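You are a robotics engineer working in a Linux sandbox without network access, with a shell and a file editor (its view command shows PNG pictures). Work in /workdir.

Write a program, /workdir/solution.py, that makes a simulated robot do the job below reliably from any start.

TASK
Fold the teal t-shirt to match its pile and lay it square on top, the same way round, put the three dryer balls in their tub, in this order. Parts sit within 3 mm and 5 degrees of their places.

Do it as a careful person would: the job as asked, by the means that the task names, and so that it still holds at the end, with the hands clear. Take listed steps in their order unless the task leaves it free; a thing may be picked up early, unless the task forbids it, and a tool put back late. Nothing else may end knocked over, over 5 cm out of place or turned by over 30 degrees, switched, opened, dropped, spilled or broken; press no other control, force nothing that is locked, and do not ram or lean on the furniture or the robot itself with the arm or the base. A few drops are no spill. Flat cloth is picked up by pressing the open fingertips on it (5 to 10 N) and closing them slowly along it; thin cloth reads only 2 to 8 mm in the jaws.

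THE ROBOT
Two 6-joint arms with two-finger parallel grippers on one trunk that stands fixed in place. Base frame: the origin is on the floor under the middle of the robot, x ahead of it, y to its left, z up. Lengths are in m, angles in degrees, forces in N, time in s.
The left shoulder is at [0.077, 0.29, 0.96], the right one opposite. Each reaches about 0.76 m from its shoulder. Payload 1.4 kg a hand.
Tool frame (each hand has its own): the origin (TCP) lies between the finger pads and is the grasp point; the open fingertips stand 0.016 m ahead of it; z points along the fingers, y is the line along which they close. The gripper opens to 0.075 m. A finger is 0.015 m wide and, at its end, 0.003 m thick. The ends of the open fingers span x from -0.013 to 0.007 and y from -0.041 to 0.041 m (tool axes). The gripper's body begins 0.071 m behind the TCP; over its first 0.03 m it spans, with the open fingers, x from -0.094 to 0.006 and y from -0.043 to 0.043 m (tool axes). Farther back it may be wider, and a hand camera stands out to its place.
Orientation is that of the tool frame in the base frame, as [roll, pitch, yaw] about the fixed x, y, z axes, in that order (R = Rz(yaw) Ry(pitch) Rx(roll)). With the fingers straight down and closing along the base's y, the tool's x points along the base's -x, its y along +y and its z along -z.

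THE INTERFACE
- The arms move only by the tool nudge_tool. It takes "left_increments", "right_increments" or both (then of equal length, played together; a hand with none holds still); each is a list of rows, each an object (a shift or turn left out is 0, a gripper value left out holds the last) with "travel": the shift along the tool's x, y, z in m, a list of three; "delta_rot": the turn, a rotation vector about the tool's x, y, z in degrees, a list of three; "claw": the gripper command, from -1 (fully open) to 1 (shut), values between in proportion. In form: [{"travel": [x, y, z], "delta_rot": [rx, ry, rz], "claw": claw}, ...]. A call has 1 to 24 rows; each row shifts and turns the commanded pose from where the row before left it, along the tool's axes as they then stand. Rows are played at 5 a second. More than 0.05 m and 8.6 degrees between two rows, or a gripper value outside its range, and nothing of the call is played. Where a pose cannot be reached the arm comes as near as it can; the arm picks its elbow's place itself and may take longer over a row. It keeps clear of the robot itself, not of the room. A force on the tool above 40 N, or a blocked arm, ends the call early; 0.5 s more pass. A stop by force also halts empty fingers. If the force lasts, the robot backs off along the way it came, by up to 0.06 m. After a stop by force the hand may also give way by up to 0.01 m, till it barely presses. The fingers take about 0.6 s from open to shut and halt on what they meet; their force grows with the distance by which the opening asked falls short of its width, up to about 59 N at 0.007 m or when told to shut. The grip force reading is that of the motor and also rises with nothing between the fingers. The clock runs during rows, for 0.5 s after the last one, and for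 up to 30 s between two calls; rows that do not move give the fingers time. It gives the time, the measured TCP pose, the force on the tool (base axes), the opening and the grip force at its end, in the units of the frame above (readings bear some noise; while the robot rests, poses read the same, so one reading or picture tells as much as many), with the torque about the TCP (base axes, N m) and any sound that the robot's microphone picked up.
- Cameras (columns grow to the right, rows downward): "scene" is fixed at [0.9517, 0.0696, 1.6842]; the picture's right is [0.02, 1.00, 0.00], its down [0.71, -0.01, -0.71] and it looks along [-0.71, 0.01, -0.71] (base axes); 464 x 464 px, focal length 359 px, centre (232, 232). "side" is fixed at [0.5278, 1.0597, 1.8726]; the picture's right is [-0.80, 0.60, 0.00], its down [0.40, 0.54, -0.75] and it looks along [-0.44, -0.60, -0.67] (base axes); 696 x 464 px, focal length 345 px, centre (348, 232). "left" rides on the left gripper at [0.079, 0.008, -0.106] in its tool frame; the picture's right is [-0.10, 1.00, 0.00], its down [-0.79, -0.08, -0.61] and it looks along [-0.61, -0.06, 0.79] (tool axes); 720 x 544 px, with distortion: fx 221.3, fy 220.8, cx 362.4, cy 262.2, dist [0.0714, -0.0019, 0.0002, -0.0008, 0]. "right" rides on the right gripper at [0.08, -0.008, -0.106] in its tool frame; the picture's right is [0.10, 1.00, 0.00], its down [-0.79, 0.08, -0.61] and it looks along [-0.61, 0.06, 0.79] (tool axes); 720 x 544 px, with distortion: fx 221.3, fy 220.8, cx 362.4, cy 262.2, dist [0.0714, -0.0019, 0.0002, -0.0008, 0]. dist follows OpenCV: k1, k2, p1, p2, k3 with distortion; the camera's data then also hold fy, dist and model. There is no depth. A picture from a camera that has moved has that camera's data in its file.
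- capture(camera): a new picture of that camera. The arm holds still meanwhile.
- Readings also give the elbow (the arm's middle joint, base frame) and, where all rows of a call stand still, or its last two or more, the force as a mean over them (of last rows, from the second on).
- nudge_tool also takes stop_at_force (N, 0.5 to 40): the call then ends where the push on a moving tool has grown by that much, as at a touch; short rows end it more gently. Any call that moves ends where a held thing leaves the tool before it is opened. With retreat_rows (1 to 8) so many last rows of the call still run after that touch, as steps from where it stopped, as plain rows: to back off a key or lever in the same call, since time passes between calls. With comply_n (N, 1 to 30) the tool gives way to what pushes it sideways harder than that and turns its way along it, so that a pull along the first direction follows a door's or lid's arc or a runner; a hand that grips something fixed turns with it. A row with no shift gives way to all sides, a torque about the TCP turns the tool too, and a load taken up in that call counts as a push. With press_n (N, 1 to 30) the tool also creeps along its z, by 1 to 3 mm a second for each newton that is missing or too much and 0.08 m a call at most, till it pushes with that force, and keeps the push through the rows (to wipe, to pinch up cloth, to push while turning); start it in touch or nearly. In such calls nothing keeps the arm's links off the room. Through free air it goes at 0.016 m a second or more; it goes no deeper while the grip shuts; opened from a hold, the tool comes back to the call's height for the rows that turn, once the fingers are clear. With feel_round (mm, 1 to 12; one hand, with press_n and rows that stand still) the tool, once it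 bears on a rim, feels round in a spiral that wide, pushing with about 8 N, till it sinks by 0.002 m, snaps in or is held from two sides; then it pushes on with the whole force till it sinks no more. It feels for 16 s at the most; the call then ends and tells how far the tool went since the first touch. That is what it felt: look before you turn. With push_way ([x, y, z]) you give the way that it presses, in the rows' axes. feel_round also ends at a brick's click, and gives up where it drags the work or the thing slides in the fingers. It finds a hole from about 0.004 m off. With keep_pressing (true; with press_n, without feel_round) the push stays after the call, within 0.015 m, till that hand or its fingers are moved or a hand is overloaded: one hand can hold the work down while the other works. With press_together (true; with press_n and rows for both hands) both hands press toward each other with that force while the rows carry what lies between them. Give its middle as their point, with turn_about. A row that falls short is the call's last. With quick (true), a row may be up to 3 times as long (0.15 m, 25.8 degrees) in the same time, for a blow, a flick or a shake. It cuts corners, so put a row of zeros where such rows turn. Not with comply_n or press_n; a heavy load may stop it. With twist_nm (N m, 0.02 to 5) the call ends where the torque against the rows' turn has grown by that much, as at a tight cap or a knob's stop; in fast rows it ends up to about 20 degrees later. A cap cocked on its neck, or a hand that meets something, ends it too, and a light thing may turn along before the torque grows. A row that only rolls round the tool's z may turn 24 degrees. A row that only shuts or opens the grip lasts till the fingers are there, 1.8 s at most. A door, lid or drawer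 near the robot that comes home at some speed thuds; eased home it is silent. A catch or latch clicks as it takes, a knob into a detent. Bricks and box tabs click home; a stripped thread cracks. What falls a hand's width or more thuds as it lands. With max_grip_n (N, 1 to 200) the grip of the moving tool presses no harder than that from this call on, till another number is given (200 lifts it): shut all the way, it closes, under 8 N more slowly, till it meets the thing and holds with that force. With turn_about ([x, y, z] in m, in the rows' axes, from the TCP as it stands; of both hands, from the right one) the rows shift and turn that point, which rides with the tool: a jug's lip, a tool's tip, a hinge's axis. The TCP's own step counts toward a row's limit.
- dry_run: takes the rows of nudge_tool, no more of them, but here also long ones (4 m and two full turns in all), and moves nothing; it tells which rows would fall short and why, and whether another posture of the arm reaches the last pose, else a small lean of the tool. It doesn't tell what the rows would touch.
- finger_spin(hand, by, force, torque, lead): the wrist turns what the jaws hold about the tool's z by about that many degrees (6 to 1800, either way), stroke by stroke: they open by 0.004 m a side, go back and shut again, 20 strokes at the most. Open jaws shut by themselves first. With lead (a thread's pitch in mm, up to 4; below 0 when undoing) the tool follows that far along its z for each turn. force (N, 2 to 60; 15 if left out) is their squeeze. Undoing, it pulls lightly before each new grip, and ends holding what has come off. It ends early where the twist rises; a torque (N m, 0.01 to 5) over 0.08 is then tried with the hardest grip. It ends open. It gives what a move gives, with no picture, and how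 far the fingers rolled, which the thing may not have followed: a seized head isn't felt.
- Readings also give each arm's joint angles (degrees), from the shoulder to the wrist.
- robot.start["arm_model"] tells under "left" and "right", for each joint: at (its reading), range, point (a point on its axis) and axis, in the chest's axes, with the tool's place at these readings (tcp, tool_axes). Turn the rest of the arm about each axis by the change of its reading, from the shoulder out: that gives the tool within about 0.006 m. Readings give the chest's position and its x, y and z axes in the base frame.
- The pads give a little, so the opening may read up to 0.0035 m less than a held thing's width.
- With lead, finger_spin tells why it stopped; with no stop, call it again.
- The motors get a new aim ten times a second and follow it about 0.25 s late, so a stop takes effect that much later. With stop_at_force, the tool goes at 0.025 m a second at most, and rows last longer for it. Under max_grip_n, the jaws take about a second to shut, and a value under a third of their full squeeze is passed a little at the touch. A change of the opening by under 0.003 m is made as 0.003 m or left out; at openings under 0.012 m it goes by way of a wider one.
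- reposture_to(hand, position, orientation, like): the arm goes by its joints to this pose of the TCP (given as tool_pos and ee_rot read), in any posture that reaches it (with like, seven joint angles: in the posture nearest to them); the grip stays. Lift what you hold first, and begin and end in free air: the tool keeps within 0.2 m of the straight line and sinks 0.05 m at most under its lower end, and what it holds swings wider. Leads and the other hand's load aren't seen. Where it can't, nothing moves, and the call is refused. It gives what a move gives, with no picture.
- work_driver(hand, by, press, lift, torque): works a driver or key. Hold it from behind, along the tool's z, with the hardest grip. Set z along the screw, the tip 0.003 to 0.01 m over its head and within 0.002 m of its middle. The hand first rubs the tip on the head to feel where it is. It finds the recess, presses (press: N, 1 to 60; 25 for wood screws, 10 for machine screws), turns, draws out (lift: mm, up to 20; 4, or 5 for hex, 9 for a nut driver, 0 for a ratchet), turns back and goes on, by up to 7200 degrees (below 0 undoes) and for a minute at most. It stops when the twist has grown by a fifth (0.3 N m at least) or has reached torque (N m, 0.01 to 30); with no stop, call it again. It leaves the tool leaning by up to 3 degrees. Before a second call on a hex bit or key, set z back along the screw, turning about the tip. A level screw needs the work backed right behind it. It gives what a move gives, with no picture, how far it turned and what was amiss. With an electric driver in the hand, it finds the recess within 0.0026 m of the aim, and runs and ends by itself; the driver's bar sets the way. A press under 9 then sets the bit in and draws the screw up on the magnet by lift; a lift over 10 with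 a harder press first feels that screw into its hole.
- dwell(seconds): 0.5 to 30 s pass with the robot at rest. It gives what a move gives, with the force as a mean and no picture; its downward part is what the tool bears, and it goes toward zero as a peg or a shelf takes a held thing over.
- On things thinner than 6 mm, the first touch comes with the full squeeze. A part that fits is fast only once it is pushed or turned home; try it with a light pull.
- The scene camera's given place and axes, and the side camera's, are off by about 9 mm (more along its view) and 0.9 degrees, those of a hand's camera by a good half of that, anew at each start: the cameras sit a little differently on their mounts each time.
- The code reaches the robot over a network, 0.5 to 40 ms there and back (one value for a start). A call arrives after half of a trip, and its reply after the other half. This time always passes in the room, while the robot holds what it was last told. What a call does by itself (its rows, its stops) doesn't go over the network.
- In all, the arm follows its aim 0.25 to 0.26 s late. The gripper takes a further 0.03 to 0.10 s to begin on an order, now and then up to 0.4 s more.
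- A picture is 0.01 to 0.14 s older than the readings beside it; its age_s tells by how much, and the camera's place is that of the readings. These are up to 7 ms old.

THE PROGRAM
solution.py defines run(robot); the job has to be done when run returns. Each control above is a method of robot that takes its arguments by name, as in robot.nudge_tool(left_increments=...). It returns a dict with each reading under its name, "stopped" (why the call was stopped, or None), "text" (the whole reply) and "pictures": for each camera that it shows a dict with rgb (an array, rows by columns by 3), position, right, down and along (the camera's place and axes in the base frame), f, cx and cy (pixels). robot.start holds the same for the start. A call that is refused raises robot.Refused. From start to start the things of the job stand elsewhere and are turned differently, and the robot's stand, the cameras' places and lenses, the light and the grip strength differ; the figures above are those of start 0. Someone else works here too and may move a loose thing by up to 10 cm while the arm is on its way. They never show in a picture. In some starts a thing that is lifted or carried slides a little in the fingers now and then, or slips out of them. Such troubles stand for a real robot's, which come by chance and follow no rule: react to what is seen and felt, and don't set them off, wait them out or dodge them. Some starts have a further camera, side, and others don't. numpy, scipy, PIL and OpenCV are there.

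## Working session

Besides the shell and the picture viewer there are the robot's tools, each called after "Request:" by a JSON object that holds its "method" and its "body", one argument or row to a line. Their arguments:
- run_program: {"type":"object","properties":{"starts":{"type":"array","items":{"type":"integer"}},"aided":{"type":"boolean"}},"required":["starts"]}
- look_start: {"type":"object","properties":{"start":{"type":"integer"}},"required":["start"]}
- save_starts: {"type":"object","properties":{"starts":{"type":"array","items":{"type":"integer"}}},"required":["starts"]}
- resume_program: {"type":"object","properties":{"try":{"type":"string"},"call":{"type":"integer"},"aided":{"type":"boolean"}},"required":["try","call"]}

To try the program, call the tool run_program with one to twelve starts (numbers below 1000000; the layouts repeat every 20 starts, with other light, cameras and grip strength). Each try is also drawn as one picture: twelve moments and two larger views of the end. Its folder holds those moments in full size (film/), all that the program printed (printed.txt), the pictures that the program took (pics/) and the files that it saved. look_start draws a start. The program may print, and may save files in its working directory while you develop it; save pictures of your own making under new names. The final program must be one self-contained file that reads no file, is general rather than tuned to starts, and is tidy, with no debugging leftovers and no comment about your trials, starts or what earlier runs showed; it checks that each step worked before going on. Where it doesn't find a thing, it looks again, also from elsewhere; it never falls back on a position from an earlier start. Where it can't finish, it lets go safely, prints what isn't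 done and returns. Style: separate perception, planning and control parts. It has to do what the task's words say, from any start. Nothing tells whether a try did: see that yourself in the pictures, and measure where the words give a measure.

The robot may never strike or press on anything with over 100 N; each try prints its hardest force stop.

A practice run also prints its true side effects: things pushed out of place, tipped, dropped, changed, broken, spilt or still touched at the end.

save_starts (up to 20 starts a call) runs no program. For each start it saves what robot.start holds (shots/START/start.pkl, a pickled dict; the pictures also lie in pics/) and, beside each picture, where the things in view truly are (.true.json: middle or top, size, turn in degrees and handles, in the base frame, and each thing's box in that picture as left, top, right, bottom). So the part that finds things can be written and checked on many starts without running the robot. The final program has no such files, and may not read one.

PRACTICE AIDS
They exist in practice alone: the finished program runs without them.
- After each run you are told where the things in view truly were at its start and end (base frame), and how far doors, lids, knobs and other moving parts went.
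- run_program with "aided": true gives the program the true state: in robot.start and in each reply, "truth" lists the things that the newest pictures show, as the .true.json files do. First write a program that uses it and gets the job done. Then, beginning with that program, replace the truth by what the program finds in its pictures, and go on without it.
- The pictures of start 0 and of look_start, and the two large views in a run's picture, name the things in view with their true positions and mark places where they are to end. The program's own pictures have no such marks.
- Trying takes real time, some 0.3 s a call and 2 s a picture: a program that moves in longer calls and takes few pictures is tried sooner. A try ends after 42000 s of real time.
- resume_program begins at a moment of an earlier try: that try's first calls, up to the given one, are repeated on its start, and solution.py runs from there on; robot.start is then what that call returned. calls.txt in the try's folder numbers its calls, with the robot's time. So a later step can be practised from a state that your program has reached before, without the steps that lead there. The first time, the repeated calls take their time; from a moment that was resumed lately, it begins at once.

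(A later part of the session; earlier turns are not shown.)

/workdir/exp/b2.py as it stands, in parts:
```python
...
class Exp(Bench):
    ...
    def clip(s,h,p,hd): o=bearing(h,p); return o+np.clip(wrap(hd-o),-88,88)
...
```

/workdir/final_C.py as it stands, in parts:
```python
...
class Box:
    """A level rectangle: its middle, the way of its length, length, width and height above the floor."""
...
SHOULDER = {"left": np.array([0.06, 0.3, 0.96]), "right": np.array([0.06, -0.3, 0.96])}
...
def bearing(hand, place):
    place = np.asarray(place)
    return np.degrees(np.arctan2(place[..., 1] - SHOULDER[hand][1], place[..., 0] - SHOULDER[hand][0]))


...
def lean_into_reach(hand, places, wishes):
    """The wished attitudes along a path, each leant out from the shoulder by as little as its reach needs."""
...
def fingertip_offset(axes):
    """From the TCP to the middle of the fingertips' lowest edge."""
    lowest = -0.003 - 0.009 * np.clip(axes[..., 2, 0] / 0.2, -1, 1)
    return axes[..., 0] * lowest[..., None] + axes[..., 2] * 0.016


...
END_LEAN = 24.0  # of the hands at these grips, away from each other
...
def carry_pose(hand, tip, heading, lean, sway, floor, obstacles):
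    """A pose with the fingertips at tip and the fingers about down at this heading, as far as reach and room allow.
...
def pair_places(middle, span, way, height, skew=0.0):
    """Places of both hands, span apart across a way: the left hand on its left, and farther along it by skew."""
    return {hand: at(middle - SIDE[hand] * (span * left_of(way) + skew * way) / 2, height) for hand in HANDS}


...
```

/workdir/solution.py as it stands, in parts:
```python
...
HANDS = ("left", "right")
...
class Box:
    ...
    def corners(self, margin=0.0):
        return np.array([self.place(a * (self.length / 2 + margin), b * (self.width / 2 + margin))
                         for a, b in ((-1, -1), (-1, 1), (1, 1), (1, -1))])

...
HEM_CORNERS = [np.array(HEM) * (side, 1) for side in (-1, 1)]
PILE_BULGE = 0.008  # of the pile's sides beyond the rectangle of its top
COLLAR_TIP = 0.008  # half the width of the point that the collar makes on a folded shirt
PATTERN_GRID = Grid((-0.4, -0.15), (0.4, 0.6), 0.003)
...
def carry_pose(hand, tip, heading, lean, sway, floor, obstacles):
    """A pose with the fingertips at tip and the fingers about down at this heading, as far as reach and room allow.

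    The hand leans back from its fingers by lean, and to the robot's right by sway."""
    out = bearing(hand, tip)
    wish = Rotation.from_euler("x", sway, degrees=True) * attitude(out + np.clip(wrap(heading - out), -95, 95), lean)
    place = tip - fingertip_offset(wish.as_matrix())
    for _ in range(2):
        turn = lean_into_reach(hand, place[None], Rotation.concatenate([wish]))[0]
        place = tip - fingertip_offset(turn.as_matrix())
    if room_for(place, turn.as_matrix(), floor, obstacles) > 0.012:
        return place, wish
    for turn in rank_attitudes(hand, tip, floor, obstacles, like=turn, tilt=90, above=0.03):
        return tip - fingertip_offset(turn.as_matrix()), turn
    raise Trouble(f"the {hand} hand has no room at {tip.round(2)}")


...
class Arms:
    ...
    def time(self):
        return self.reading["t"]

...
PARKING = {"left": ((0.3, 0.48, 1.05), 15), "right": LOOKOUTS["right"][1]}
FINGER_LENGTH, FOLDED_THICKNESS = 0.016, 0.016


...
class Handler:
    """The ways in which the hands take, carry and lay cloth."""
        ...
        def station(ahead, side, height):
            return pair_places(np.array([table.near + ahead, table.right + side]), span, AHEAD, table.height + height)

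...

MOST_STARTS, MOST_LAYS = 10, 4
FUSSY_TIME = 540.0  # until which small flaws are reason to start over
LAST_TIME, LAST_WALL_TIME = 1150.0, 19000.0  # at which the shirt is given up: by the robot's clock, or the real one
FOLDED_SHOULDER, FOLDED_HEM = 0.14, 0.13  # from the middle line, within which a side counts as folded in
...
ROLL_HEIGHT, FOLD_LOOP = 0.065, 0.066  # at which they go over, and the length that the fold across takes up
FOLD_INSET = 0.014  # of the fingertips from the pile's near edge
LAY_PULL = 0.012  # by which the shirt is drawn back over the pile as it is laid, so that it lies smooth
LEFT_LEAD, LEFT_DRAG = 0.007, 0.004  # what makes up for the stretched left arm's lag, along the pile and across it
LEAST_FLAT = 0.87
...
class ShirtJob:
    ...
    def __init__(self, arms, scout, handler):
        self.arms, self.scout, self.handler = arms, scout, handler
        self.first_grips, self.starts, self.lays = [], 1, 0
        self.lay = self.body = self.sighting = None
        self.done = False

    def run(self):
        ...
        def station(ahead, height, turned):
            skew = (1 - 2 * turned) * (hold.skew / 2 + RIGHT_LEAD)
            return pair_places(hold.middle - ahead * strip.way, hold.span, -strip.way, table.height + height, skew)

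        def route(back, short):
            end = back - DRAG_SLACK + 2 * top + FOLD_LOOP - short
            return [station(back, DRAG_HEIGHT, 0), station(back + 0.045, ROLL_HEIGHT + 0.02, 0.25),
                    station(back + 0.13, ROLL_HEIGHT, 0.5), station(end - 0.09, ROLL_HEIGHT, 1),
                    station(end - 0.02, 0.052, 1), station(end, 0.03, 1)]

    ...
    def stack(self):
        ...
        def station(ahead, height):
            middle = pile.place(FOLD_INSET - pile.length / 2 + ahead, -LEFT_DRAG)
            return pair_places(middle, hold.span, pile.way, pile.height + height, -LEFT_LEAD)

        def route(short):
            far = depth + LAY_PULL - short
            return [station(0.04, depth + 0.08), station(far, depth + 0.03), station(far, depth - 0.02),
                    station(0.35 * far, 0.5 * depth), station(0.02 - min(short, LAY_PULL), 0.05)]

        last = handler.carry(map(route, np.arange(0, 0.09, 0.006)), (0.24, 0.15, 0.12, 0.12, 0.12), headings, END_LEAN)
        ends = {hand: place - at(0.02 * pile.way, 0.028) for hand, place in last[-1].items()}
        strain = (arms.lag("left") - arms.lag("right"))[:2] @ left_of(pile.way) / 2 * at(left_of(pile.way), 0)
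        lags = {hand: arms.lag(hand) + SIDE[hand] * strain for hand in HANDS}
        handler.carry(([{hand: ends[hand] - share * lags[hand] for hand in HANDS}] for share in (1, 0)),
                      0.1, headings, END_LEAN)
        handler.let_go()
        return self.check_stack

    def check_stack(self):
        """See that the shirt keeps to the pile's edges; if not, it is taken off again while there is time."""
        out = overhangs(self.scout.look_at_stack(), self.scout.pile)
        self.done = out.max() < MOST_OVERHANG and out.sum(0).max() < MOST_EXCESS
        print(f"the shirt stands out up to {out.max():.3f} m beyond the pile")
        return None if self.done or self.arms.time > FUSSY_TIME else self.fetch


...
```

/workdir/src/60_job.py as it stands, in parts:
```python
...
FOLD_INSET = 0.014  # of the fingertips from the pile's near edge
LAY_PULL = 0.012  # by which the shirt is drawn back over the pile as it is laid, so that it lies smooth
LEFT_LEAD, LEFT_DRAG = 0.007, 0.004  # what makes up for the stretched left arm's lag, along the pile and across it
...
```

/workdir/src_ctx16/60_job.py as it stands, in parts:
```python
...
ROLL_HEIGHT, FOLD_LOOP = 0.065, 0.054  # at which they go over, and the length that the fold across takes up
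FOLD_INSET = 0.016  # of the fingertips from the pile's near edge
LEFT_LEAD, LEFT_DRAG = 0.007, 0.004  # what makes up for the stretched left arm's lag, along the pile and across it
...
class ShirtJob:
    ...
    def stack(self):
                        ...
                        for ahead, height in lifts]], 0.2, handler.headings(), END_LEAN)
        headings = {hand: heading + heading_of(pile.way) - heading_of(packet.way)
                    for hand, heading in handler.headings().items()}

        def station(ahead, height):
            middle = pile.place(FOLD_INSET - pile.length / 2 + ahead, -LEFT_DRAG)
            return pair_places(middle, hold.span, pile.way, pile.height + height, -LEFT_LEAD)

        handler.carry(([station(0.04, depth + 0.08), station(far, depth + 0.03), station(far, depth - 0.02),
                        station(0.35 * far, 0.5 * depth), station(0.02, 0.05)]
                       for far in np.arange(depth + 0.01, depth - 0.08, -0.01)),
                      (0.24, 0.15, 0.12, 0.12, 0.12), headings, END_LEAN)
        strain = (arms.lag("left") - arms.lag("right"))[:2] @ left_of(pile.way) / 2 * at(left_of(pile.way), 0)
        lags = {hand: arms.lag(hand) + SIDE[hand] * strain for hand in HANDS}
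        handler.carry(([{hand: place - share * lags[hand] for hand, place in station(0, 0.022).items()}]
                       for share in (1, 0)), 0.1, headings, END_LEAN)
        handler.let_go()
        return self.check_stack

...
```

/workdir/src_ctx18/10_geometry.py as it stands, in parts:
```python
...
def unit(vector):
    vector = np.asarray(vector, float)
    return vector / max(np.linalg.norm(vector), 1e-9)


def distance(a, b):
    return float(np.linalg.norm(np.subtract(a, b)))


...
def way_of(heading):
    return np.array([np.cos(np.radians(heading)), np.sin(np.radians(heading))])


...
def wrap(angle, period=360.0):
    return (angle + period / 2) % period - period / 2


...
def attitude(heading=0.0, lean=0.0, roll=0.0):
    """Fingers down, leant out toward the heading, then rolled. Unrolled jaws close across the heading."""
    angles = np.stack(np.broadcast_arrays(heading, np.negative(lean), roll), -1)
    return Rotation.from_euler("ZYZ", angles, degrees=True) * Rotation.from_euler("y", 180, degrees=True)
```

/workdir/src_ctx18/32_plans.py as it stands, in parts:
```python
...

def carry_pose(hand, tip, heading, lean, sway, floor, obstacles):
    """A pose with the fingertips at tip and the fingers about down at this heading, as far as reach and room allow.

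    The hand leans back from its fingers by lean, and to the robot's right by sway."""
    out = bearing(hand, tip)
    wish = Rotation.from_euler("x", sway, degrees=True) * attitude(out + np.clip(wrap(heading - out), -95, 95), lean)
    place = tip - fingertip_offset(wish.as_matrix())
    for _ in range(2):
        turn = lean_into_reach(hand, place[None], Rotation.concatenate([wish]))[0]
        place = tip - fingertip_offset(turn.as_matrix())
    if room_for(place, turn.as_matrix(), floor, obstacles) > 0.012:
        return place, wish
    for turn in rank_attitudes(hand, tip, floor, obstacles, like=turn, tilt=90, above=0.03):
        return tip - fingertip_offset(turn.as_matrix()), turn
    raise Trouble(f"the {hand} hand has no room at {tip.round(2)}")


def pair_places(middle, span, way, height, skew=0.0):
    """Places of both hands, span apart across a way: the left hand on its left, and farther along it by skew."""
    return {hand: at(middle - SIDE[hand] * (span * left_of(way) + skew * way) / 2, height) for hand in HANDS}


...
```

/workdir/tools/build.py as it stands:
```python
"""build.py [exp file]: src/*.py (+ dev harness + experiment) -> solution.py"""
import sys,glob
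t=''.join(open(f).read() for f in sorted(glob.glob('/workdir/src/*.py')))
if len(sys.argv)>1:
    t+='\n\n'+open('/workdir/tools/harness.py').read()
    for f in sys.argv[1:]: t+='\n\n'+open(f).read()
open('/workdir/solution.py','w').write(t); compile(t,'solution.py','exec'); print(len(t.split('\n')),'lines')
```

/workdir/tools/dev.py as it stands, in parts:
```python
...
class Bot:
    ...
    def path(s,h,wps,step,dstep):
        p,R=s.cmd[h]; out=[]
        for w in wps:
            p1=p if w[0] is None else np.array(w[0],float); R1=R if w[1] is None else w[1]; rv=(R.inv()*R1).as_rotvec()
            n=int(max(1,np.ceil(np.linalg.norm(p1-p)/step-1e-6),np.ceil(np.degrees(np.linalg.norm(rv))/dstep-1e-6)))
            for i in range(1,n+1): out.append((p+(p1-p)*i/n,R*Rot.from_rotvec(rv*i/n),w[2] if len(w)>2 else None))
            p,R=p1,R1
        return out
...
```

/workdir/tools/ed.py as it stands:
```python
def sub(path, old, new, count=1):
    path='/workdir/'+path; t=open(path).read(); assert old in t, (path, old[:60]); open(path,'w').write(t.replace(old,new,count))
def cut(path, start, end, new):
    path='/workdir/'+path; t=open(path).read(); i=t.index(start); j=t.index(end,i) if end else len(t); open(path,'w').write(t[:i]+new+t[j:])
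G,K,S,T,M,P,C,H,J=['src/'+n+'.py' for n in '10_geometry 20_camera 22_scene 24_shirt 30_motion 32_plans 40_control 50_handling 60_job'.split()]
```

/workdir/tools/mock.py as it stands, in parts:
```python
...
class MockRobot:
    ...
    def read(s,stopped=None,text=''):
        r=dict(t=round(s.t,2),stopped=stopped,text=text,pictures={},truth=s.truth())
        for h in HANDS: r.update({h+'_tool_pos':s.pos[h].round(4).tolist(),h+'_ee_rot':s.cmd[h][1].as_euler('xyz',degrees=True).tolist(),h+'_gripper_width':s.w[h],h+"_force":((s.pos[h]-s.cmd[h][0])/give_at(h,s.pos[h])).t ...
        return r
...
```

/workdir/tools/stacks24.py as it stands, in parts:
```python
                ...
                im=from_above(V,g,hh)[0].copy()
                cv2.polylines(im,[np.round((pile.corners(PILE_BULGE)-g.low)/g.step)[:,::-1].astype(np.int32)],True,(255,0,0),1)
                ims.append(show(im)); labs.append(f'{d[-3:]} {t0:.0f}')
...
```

View /workdir/view/st25.png

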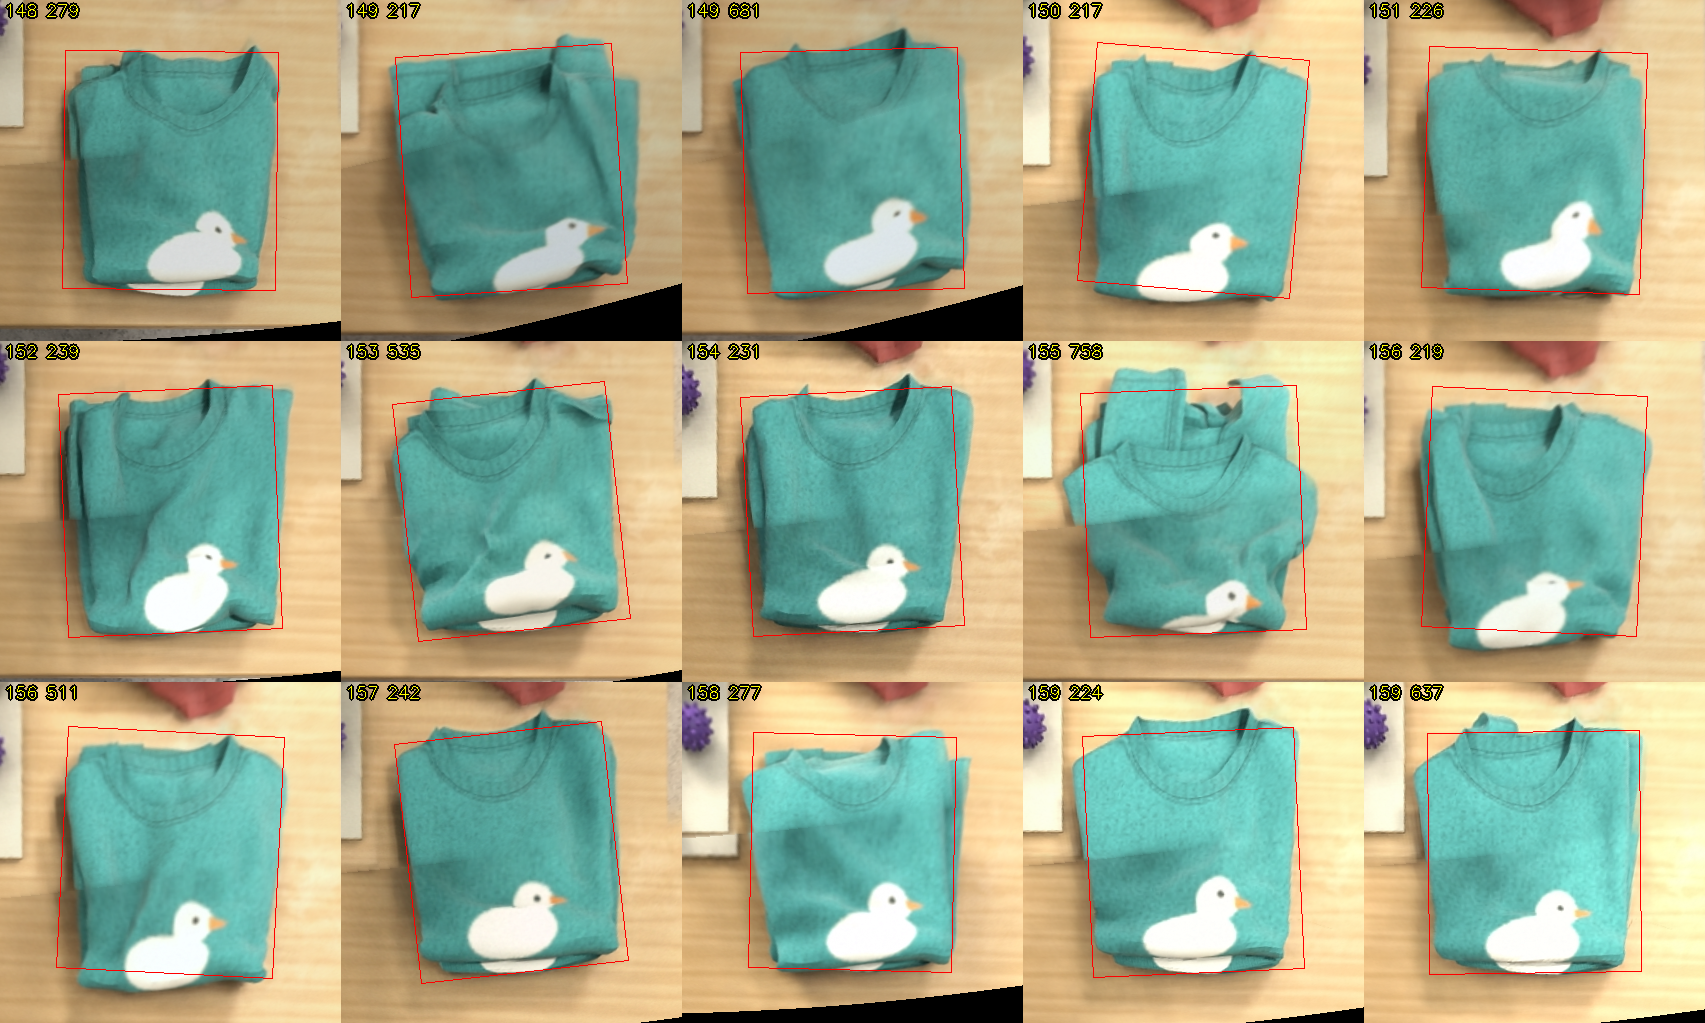

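```bash
cd /workdir && cat src/30_motion.py | sed -n 1,95p; python - <<'EOF'
import glob
for d in sorted(glob.glob('runs/025_start*')):
    S=[(float(l.split()[0]),l.split(' s ')[1].strip()) for l in open(d+'/printed.txt') if l[:4].strip().isdigit()]
    C=[(float(l.split()[1]),l.split()[3]) for l in open(d+'/calls.txt') if l[0].isdigit()]
    for (t0,s0),(t1,s1) in zip(S,S[1:]):
        if s0=='stack' and s1=='check stack':
            seq=[(t,c) for t,c in C if t1-17<t<t1+0.6]
            print(d[-3:],round(t0),' '.join('d' if c=='dry_run' else f'N{t-t1:.1f}' for t,c in seq))
EOF
```

```text
# ======================================================================================
# Planning: what the arms can reach, and the rows that take them there
# ======================================================================================

SHOULDER = {"left": np.array([0.06, 0.3, 0.96]), "right": np.array([0.06, -0.3, 0.96])}
UPPER_ARM, FOREARM, WRIST_LINK = 0.264, 0.252, 0.074
WRIST_IN_TOOL = np.array([-0.0434, 0.0, -0.1666])
CHEST_FRONT, CHEST_TOP = 0.125, 0.97
ROW_TIME = 0.2
# Spheres (x, y, z, radius in the tool frame) that enclose the camera, the gripper's body and the wrist.
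HAND_SPHERES = np.array([[0.079, 0, -0.110, 0.026], [-0.066, 0.02, -0.092, 0.030], [-0.066, -0.02, -0.092, 0.030],
                         [-0.020, 0.02, -0.092, 0.030], [-0.020, -0.02, -0.092, 0.030],
                         [-0.043, 0, -0.160, 0.042], [-0.043, 0, -0.230, 0.042]])


def bearing(hand, place):
    place = np.asarray(place)
    return np.degrees(np.arctan2(place[..., 1] - SHOULDER[hand][1], place[..., 0] - SHOULDER[hand][0]))


def reach_margin(hand, places, axes):
    """Room, in about degrees, that the joints have left at these tool poses; below 0 out of reach."""
    wrist = places + axes @ WRIST_IN_TOOL - SHOULDER[hand]
    radius = np.hypot(wrist[..., 0], wrist[..., 1])
    out = np.stack([wrist[..., 0] / radius, wrist[..., 1] / radius, np.zeros_like(radius)], -1)
    side = np.cross([0, 0, 1.0], out)
    fingers = axes[..., 2]
    swing = np.arcsin(np.clip((fingers * side).sum(-1), -1, 1))
    pitch = np.arctan2((fingers * out).sum(-1), fingers[..., 2]) % (2 * np.pi)
    forward = radius - 0.02 - WRIST_LINK * np.sin(pitch)
    upward = wrist[..., 2] - WRIST_LINK * np.cos(pitch)
    span = np.hypot(forward, upward)
    elbow = np.arccos(np.clip((span ** 2 - UPPER_ARM ** 2 - FOREARM ** 2) / (2 * UPPER_ARM * FOREARM), -1, 1))
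    shoulder = np.arctan2(forward, upward) - np.arctan2(FOREARM * np.sin(elbow), UPPER_ARM + FOREARM * np.cos(elbow))
    link = out * np.sin(pitch)[..., None] + np.array([0, 0, 1.0]) * np.cos(pitch)[..., None]
    unrolled = np.cross(side, link)
    roll = np.arctan2((axes[..., 0] * np.cross(fingers, unrolled)).sum(-1), (axes[..., 0] * unrolled).sum(-1))
    joints = np.degrees([1.53 - abs(pitch - shoulder - elbow - 0.24), 1.53 - abs(swing), 2.05 - abs(roll),
                         shoulder + 1.5, 2.05 - shoulder, 2.75 - elbow])
    return np.minimum(joints.min(0) - 1.0, (UPPER_ARM + FOREARM - 0.006 - span) * 500)


def hand_spheres(places, axes):
    """Centres of the hand's spheres, shaped (..., sphere, 3)."""
    return np.asarray(places)[..., None, :] + np.swapaxes(axes @ HAND_SPHERES[:, :3].T, -1, -2)


def hand_body(place, turn):
    """The hand as an obstacle: spheres (x, y, z, radius)."""
    return list(np.column_stack([hand_spheres(place, turn.as_matrix()), HAND_SPHERES[:, 3]]))


def gap_between_hands(poses):
    """The least gap between the two hands at each of their poses (places, attitudes)."""
    left, right = (hand_spheres(places, turns.as_matrix()) for places, turns in (poses[hand] for hand in HANDS))
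    apart = np.linalg.norm(left[..., :, None, :] - right[..., None, :, :], axis=-1)
    return (apart - HAND_SPHERES[:, 3, None] - HAND_SPHERES[:, 3]).min((-1, -2))


def room_for(places, axes, floor, obstacles):
    """The least gap between the hand's body and the floor, the robot's chest or the obstacles (spheres)."""
    centres, radii = hand_spheres(places, axes), HAND_SPHERES[:, 3]
    gaps = [centres[..., 2] - floor + 0.005, np.maximum(centres[..., 0] - CHEST_FRONT, centres[..., 2] - CHEST_TOP)]
    gaps += [np.linalg.norm(centres - sphere[:3], axis=-1) - sphere[3] for sphere in obstacles]
    return (np.min(gaps, axis=0) - radii).min(-1)


def lean_into_reach(hand, places, wishes):
    """The wished attitudes along a path, each leant out from the shoulder by as little as its reach needs."""
    leans = np.arange(0.0, 131.0, 2.0)
    pivots = -np.stack([-np.sin(np.radians(bearing(hand, places))), np.cos(np.radians(bearing(hand, places))),
                        np.zeros(len(places))], -1)
    turns = Rotation.from_rotvec((pivots[:, None] * leans[:, None]).reshape(-1, 3), degrees=True).as_matrix()
    axes = turns.reshape(len(places), -1, 3, 3) @ wishes.as_matrix()[:, None]
    reachable = reach_margin(hand, places[:, None], axes) > 1.0
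    if not reachable.any(1).all():
        raise Trouble(f"the {hand} hand cannot reach {places[~reachable.any(1)][0].round(2)}")
    return Rotation.from_rotvec(pivots * leans[reachable.argmax(1), None], degrees=True) * wishes


def plan_rows(starts, paths, speeds):
    """Poses, one a row, along paths that the hands go together.

    starts: hand -> (place, attitude, wished attitude); paths: hand -> [(place, wished attitude)];
    speeds: m/s for each leg."""
    shares = np.linspace(0, 1, 13)[1:]
    quick = max(speeds) > 0.24
    steps = np.repeat(speeds, len(shares)) * ROW_TIME
    tracks, durations = {}, np.full(len(steps), 1e-4)
    for hand, path in paths.items():
        place, turn, wish = starts[hand]
        corners = np.array([place] + [point for point, _ in path])
        stations = (np.arange(len(path))[:, None] + shares).ravel()
148 279 N-16.9 d N-15.6 d N-13.1 d N-7.7 N-4.5 d N-3.4 N-2.5 N-1.5 N-0.4
149 217 N-16.2 d N-15.5 d N-14.8 d N-12.4 d N-7.1 N-4.3 d N-3.2 N-2.3 N-1.2 N0.0
149 681 N-15.9 d N-15.1 d N-12.8 d N-7.2 N-4.3 d N-3.1 N-2.0 N-1.0 N0.2
150 217 N-15.6 d N-14.9 d N-12.6 d N-7.2 N-4.9 d N-3.7 N-2.4 N-1.5 N-0.4
151 226 N-12.4 N-10.0 d N-8.7 N-2.3 N-1.4 N-0.1
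152 239 N-15.9 d N-15.1 d N-12.7 d N-7.4 N-4.6 d N-3.5 N-2.5 N-1.5 N-0.4
153 535 N-12.4 N-9.5 d N-8.4 N-2.0 N-1.1 N0.0
154 231 N-12.2 N-9.3 d N-8.0 N-2.0 N-0.9 N0.4
155 758 N-12.1 N-8.9 d N-7.8 N-2.3 N-1.4 N-0.2
156 219 N-16.0 d N-14.7 d N-14.0 d N-11.7 d N-6.2 N-3.9 d N-3.0 N-2.1 N-1.1 N0.2
156 511 N-15.9 d N-14.3 d N-13.6 d N-11.3 d N-5.9 N-3.4 d N-2.5 N-1.6 N-0.7 N0.4
157 242 N-16.8 d N-15.4 d N-14.6 d N-12.2 d N-6.8 N-3.9 d N-2.7 N-1.8 N-0.8 N0.3
158 277 N-16.6 d N-15.8 d N-13.4 d N-8.0 N-5.7 d N-4.5 N-2.6 N-1.5 N-0.4
159 224 N-15.8 d N-15.1 d N-12.5 d N-7.0 N-4.1 d N-2.9 N-1.9 N-0.9 N0.4
159 637 d N-11.6 N-9.0 d N-7.9 N-2.3 N-1.2 N0.2
```

View /workdir/runs/025_start156/film.png

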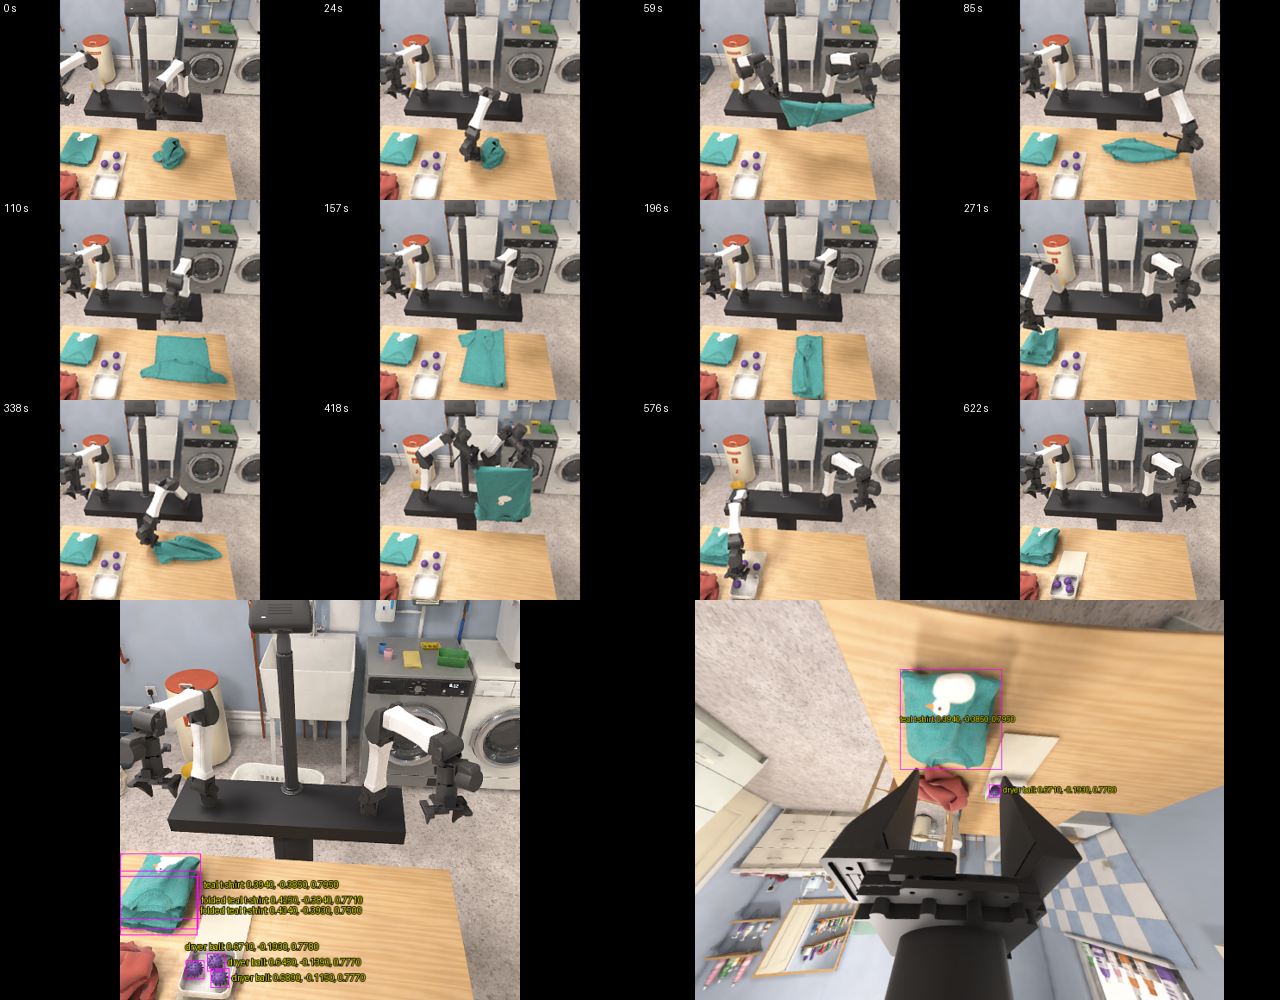

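```bash
cd /workdir && cat > /tmp/short.py <<'EOF'
exec(open('/workdir/tools/offline.py').read())
def carry2(hand, tip, heading, lean):
    out = bearing(hand, tip)
    wish = attitude(out + np.clip(wrap(heading - out), -95, 95), lean)
    place = tip - 0.016*unit(tip-SHOULDER[hand])
    for _ in range(3):
        turn = lean_into_reach(hand, place[None], Rotation.concatenate([wish]))[0]
        place = tip - fingertip_offset(turn.as_matrix())
    return place,turn
def carry1(hand, tip, heading, lean):
    p,w=carry_pose(hand,tip,heading,lean,0,0.781,[]); return p,lean_into_reach(hand,p[None],Rotation.concatenate([w]))[0]
for name,mid,hd in [(150,(.407,-.376),-5),(151,(.421,-.38),-2),(156,(.419,-.382),-3),(140,(.409,-.377),5),(142,(.405,-.378),-6),(157,(.396,-.386),6),(154,(.396,-.369),3),(158,(.388,-.361),-1)]:
  for span in (0.17,0.19):
    pile=Box(np.array(mid),way_of(hd),0.225,0.198,0.781); depth=0.222; res=[]
    for f in (carry1,carry2):
        for short in np.arange(0,0.09,0.002):
            try:
                for h in (depth+0.03,depth-0.02):
                    st=pair_places(pile.place(FOLD_INSET-pile.length/2+depth+LAY_PULL-short,-LEFT_DRAG),span,pile.way,pile.height+h,-LEFT_LEAD)
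                    p,t=f('left',st['left'],hd-85,END_LEAN)
                break
            except Trouble: pass
        res.append((round(short,3),round(np.degrees(np.arccos(-t.apply([0,0,1])[2]))),round(distance(p,SHOULDER['left']),3),round(distance(p,(0.077,0.29,0.96)),3)))
    print(name,span,res)
EOF
python /tmp/short.py; grep -n "def fingertip_offset" -A6 src/*.py | head -12; grep -n "def attitude" -A6 src/10_geometry.py
```

```text
150 0.17 [(np.float64(0.016), 82, 0.751, 0.733), (np.float64(0.0), 87, 0.762, 0.743)]
150 0.19 [(np.float64(0.004), 83, 0.752, 0.734), (np.float64(0.0), 83, 0.755, 0.736)]
151 0.17 [(np.float64(0.022), 82, 0.752, 0.734), (np.float64(0.0), 90, 0.765, 0.747)]
151 0.19 [(np.float64(0.01), 84, 0.752, 0.734), (np.float64(0.0), 86, 0.758, 0.74)]
156 0.17 [(np.float64(0.026), 82, 0.752, 0.734), (np.float64(0.0), 93, 0.768, 0.749)]
156 0.19 [(np.float64(0.014), 84, 0.752, 0.734), (np.float64(0.0), 87, 0.761, 0.743)]
140 0.17 [(np.float64(0.0), 78, 0.738, 0.72), (np.float64(0.0), 78, 0.738, 0.72)]
140 0.19 [(np.float64(0.0), 75, 0.731, 0.712), (np.float64(0.0), 75, 0.731, 0.712)]
142 0.17 [(np.float64(0.02), 82, 0.751, 0.733), (np.float64(0.0), 89, 0.764, 0.746)]
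142 0.19 [(np.float64(0.01), 83, 0.751, 0.733), (np.float64(0.0), 85, 0.758, 0.739)]
157 0.17 [(np.float64(0.0), 76, 0.735, 0.717), (np.float64(0.0), 76, 0.735, 0.717)]
157 0.19 [(np.float64(0.0), 74, 0.727, 0.709), (np.float64(0.0), 74, 0.727, 0.709)]
154 0.17 [(np.float64(0.0), 75, 0.73, 0.711), (np.float64(0.0), 75, 0.73, 0.711)]
154 0.19 [(np.float64(0.0), 73, 0.722, 0.704), (np.float64(0.0), 73, 0.722, 0.704)]
158 0.17 [(np.float64(0.0), 75, 0.729, 0.711), (np.float64(0.0), 75, 0.729, 0.711)]
158 0.19 [(np.float64(0.0), 73, 0.722, 0.704), (np.float64(0.0), 73, 0.722, 0.704)]
src/30_motion.py:120:def fingertip_offset(axes):
src/30_motion.py-121-    """From the TCP to the middle of the fingertips' lowest edge."""
src/30_motion.py-122-    lowest = -0.003 - 0.009 * np.clip(axes[..., 2, 0] / 0.2, -1, 1)
src/30_motion.py-123-    return axes[..., 0] * lowest[..., None] + axes[..., 2] * 0.016
src/30_motion.py-124-
src/30_motion.py-125-
src/30_motion.py-126-ATTITUDES = attitude(*[grid.ravel() for grid in np.meshgrid(
61:def attitude(heading=0.0, lean=0.0, roll=0.0):
62-    """Fingers down, leant out toward the heading, then rolled. Unrolled jaws close across the heading."""
63-    angles = np.stack(np.broadcast_arrays(heading, np.negative(lean), roll), -1)
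64-    return Rotation.from_euler("ZYZ", angles, degrees=True) * Rotation.from_euler("y", 180, degrees=True)
```

```bash
cd /workdir && cat > exp/routes.py <<'EOF'
_c=Handler.carry
def carry(s,*a,**k):
    st=_c(s,*a,**k); print('   ',sys._getframe(1).f_code.co_name,[[np.round(p,3).tolist() for p in q.values()] for q in (st[0],st[-1])]); return st
Handler.carry=carry
EOF
(STATE=hem OMP_NUM_THREADS=1 timeout 120 python tools/mockrun.py final,loose,routes 16 > /tmp/old.txt 2>&1 &) ; sleep 4
python - <<'EOF'
exec(open('tools/ed.py').read())
sub(P,'''    place = tip - fingertip_offset(wish.as_matrix())
    for _ in range(2):
''','''    place = tip - FINGER_LENGTH * unit(tip - SHOULDER[hand])
    for _ in range(3):
''')
sub(H,'FINGER_LENGTH, FOLDED_THICKNESS = 0.016, 0.016\n','FOLDED_THICKNESS = 0.016\n')
sub(M,'WRIST_IN_TOOL = ','FINGER_LENGTH = 0.016  # ahead of the TCP\nWRIST_IN_TOOL = ')
sub(M,'axes[..., 2] * 0.016','axes[..., 2] * FINGER_LENGTH')
cut(J,'        def route(short):\n            far = depth + LAY_PULL','        strain = ','''        handler.carry(([station(0.04, depth + 0.08), station(far, depth + 0.03), station(far, depth - 0.02),
                        station(0.35 * far, 0.5 * depth), station(0.02, 0.05)]
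                       for far in depth + np.arange(LAY_PULL, -0.08, -0.006)),
                      (0.24, 0.15, 0.12, 0.12, 0.12), headings, END_LEAN)
''')
sub(J,'''        handler.carry(([{hand: ends[hand] - share * lags[hand] for hand in HANDS}] for share in (1, 0)),
                      0.1, headings, END_LEAN)
''','''        handler.carry(([{hand: place - share * lags[hand] for hand, place in station(0, 0.022).items()}]
                       for share in (1, 0)), 0.1, headings, END_LEAN)
''')
sub(J,'FOLD_INSET = 0.014','FOLD_INSET = 0.016')
sub(J,'LEFT_LEAD, LEFT_DRAG = 0.007, 0.004','LEFT_LEAD, LEFT_DRAG = 0.008, 0.002')
sub(J,'pile.place(FOLD_INSET - pile.length / 2 + ahead','pile.place(self.inset - pile.length / 2 + ahead')
sub(J,'        self.done = False\n','        self.inset, self.done = FOLD_INSET, False\n')
sub(J,'''        print(f"the shirt stands out''','''        self.inset = min(self.inset + max(out[0, 0] - 0.012, 0), 2 * FOLD_INSET)
        print(f"the shirt stands out''')
sub(J,'''if not, it is taken off again while there is time."""''','''if not, it is done again, better aimed, while there is time."""''')
sub(T,"PILE_BULGE = 0.008  # of the pile's sides beyond the rectangle of its top\n","PILE_BULGE = np.array([[0.005, 0.008], [0.013, 0.008]])  # beyond the rectangle of its top: near and right, far and left\n")
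sub(J,'MOST_STARTS, MOST_LAYS = 10, 4','MOST_STARTS, MOST_LAYS = 20, 4')
sub(J,'FUSSY_TIME = 540.0','FUSSY_TIME = 1350.0')
sub(J,'1150.0, 19000.0','2000.0, 7800.0')
sub('tools/stacks24.py','pile.corners(PILE_BULGE)','pile.corners(0.008)')
EOF
python tools/build.py; awk 'length>120{print FILENAME": "FNR}' solution.py
STATE=hem OMP_NUM_THREADS=1 timeout 120 python tools/mockrun.py final,loose,routes 16 > /tmp/new.txt 2>&1; sleep 1; wc -l /tmp/old.txt /tmp/new.txt; diff /tmp/old.txt /tmp/new.txt | cut -c1-170 | head -50; tail -5 /tmp/new.txt | cut -c1-170
python - <<'EOF'
import glob,os
for d in sorted(glob.glob('/workdir/runs/025_start*'))[:12]:
    F=sorted(glob.glob(d+'/pics/*.png'),key=os.path.getmtime); T=[float(l.split()[1]) for l in open(d+'/calls.txt') if 'capture' in l]
    t1=[float(l.split()[0]) for l in open(d+'/printed.txt') if 'check stack' in l][-1]; k=sum(t>t1 for t in T)
    print(d[-3:],'real s after last stack',round(os.path.getmtime(F[-1])-os.path.getmtime(F[-k])),end='; ')
EOF
```

```text
2084 lines
  32 /tmp/old.txt
  30 /tmp/new.txt
  62 total
10,23c10
<     hang [[[0.271, 0.384, 0.831], [0.284, -0.002, 0.831]], [[0.271, 0.384, 0.831], [0.284, -0.002, 0.831]]]
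<     hang [[[0.362, 0.448, 1.213], [0.362, 0.062, 1.213]], [[0.362, 0.448, 1.213], [0.362, 0.062, 1.213]]]
<     draw_taut [[[0.362, 0.458, 1.213], [0.362, 0.052, 1.213]], [[0.362, 0.458, 1.213], [0.362, 0.052, 1.213]]]
<     lay_out [[[0.187, 0.458, 1.193], [0.187, 0.052, 1.193]], [[0.187, 0.458, 1.193], [0.187, 0.052, 1.193]]]
<     lay_out [[[0.277, 0.443, 1.113], [0.277, 0.037, 1.113]], [[0.677, 0.443, 0.761], [0.677, 0.037, 0.761]]]
<   63 s  spread out
<     hang [[[0.325, 0.388, 0.831], [0.328, 0.068, 0.831]], [[0.325, 0.388, 0.831], [0.328, 0.068, 0.831]]]
<     hang [[[0.362, 0.415, 1.271], [0.362, 0.095, 1.271]], [[0.362, 0.415, 1.271], [0.362, 0.095, 1.271]]]
<     draw_taut [[[0.362, 0.425, 1.271], [0.362, 0.085, 1.271]], [[0.362, 0.425, 1.271], [0.362, 0.085, 1.271]]]
<     lay_out [[[0.187, 0.415, 1.251], [0.187, 0.095, 1.251]], [[0.187, 0.415, 1.251], [0.187, 0.095, 1.251]]]
<     lay_out [[[0.199, 0.36, 1.171], [0.199, 0.04, 1.171]], [[0.622, 0.36, 0.761], [0.622, 0.04, 0.761]]]
<   90 s  measure
<   95 s  spread out
<     hang [[[0.281, 0.384, 0.831], [0.28, 0.002, 0.831]], [[0.281, 0.384, 0.831], [0.28, 0.002, 0.831]]]
---
>     hang [[[0.287, 0.382, 0.831], [0.281, -0.0, 0.831]], [[0.287, 0.382, 0.831], [0.281, -0.0, 0.831]]]
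28c15,26
<  118 s  spread out
---
>   63 s  spread out
>     hang [[[0.338, 0.433, 0.831], [0.335, 0.088, 0.831]], [[0.338, 0.433, 0.831], [0.335, 0.088, 0.831]]]
>     hang [[[0.362, 0.427, 1.271], [0.362, 0.083, 1.271]], [[0.362, 0.427, 1.271], [0.362, 0.083, 1.271]]]
>     lay_out [[[0.187, 0.427, 1.251], [0.187, 0.083, 1.251]], [[0.187, 0.427, 1.251], [0.187, 0.083, 1.251]]]
>     lay_out [[[0.199, 0.372, 1.171], [0.199, 0.028, 1.171]], [[0.622, 0.372, 0.761], [0.622, 0.028, 0.761]]]
>   89 s  measure
>   94 s  spread out
>     hang [[[0.288, 0.414, 0.831], [0.289, 0.013, 0.831]], [[0.288, 0.414, 0.831], [0.289, 0.013, 0.831]]]
>     hang [[[0.362, 0.455, 1.213], [0.362, 0.055, 1.213]], [[0.362, 0.455, 1.213], [0.362, 0.055, 1.213]]]
>     lay_out [[[0.187, 0.455, 1.193], [0.187, 0.055, 1.193]], [[0.187, 0.455, 1.193], [0.187, 0.055, 1.193]]]
>     lay_out [[[0.277, 0.44, 1.113], [0.277, 0.04, 1.113]], [[0.677, 0.44, 0.761], [0.677, 0.04, 0.761]]]
>  116 s  spread out
30c28
<  122 s  open up
---
>  121 s  open up
32c30
< 16 real 23 sim 176 awake 51 []
---
> 16 real 23 sim 174 awake 50 []
 116 s  spread out
starting over: the shirt does not come open
 121 s  open up
Not done: the shirt does not lie neatly on its pile
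16 real 23 sim 174 awake 50 []
148 real s after last stack 0; 149 real s after last stack 0; 150 real s after last stack 0; 151 real s after last stack 0; 152 real s after last stack 0; 153 real s after last stack 0; 154 real s after last stack 0; 155 real s after last stack 0; 156 real s after last stack 0; 157 real s after last stack 0; 158 real s after last stack 0; 159 real s after last stack 0; 
```

```bash
cd /workdir && python - <<'EOF'
t=open('src_ctx18/32_plans.py').read(); old=t[t.index('def carry_pose'):t.index('def pair_places')].replace('def carry_pose','def old_pose')
open('exp/cmp.py','w').write(old+'''
new_pose=carry_pose
def carry_pose(*a):
    res=[]
    for f in (old_pose,new_pose):
        try: res.append(f(*a))
        except Trouble as e: res.append(e)
    who=[sys._getframe(k).f_code.co_name for k in range(1,6)]; who=[w for w in who if w not in('carry','<listcomp>','<dictcomp>')][0]
    bad=[isinstance(q,Exception) for q in res]
    if bad[0]!=bad[1]: print('    FLIP',who,a[0],a[1].round(3),'old ok' if bad[1] else 'new ok')
    elif not bad[0] and (distance(res[0][0],res[1][0])>0.0015 or (res[0][1].inv()*res[1][1]).magnitude()>0.05): print('    DIFF',who,a[0],a[1].round(3),round(distance(res[0][0],res[1][0]),4),round(np.degrees((res[0][1].inv()*res[1][1]).magnitude())))
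    if bad[1]: raise res[1]
    return res[1]
''')
EOF
(STATE=flat OMP_NUM_THREADS=1 timeout 150 python tools/mockrun.py final,loose,cmp 16 11 > /tmp/m1.txt 2>&1 &); sed 's/^new_pose=carry_pose/LAST_TIME=200\nnew_pose=carry_pose/' exp/cmp.py > exp/cmp2.py; OMP_NUM_THREADS=1 timeout 150 python tools/mockrun.py final,loose,cmp2 2 > /tmp/m2.txt 2>&1; for i in $(seq 40); do pgrep -f "loose,cmp 16" >/dev/null || break; sleep 1; done; cat /tmp/m1.txt; echo ---; cat /tmp/m2.txt
```

```text
51 t=43 PRINT Done: the shirt lies on its pile and the balls are in their tub.
  10 s  <lambda>
  10 s  measure
  13 s  fold sides
  53 s  draw clear
  62 s  fold across
  82 s  stack
    FLIP stack left [ 0.58  -0.268  1.065] new ok
    FLIP stack left [ 0.58  -0.268  1.015] new ok
 118 s  check stack
the shirt stands out up to 0.032 m beyond the pile
 122 s  fetch
starting over: the shirt had to be fetched back
 141 s  <lambda>
Not done: the shirt does not lie neatly on its pile
16 real 24 sim 195 awake 58 []
  10 s  <lambda>
  10 s  measure
  13 s  fold sides
  53 s  draw clear
  62 s  fold across
  82 s  stack
 116 s  check stack
the shirt stands out up to 0.008 m beyond the pile
Done: the shirt lies on its pile and the balls are in their tub.
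11 real 22 sim 174 awake 46 []
---
52 t=40 PRINT starting over: the shirt would come to lie front up
125 t=94 PRINT Done: the shirt lies on its pile and the balls are in their tub.
  10 s  open up
  81 s  spread out
    FLIP lay_out left [0.222 0.383 1.212] old ok
 108 s  spread out
starting over: the shirt would come to lie front up
 113 s  open up
 147 s  spread out
 174 s  spread out
Not done: the shirt does not lie neatly on its pile
2 real 34 sim 256 awake 112 []
```

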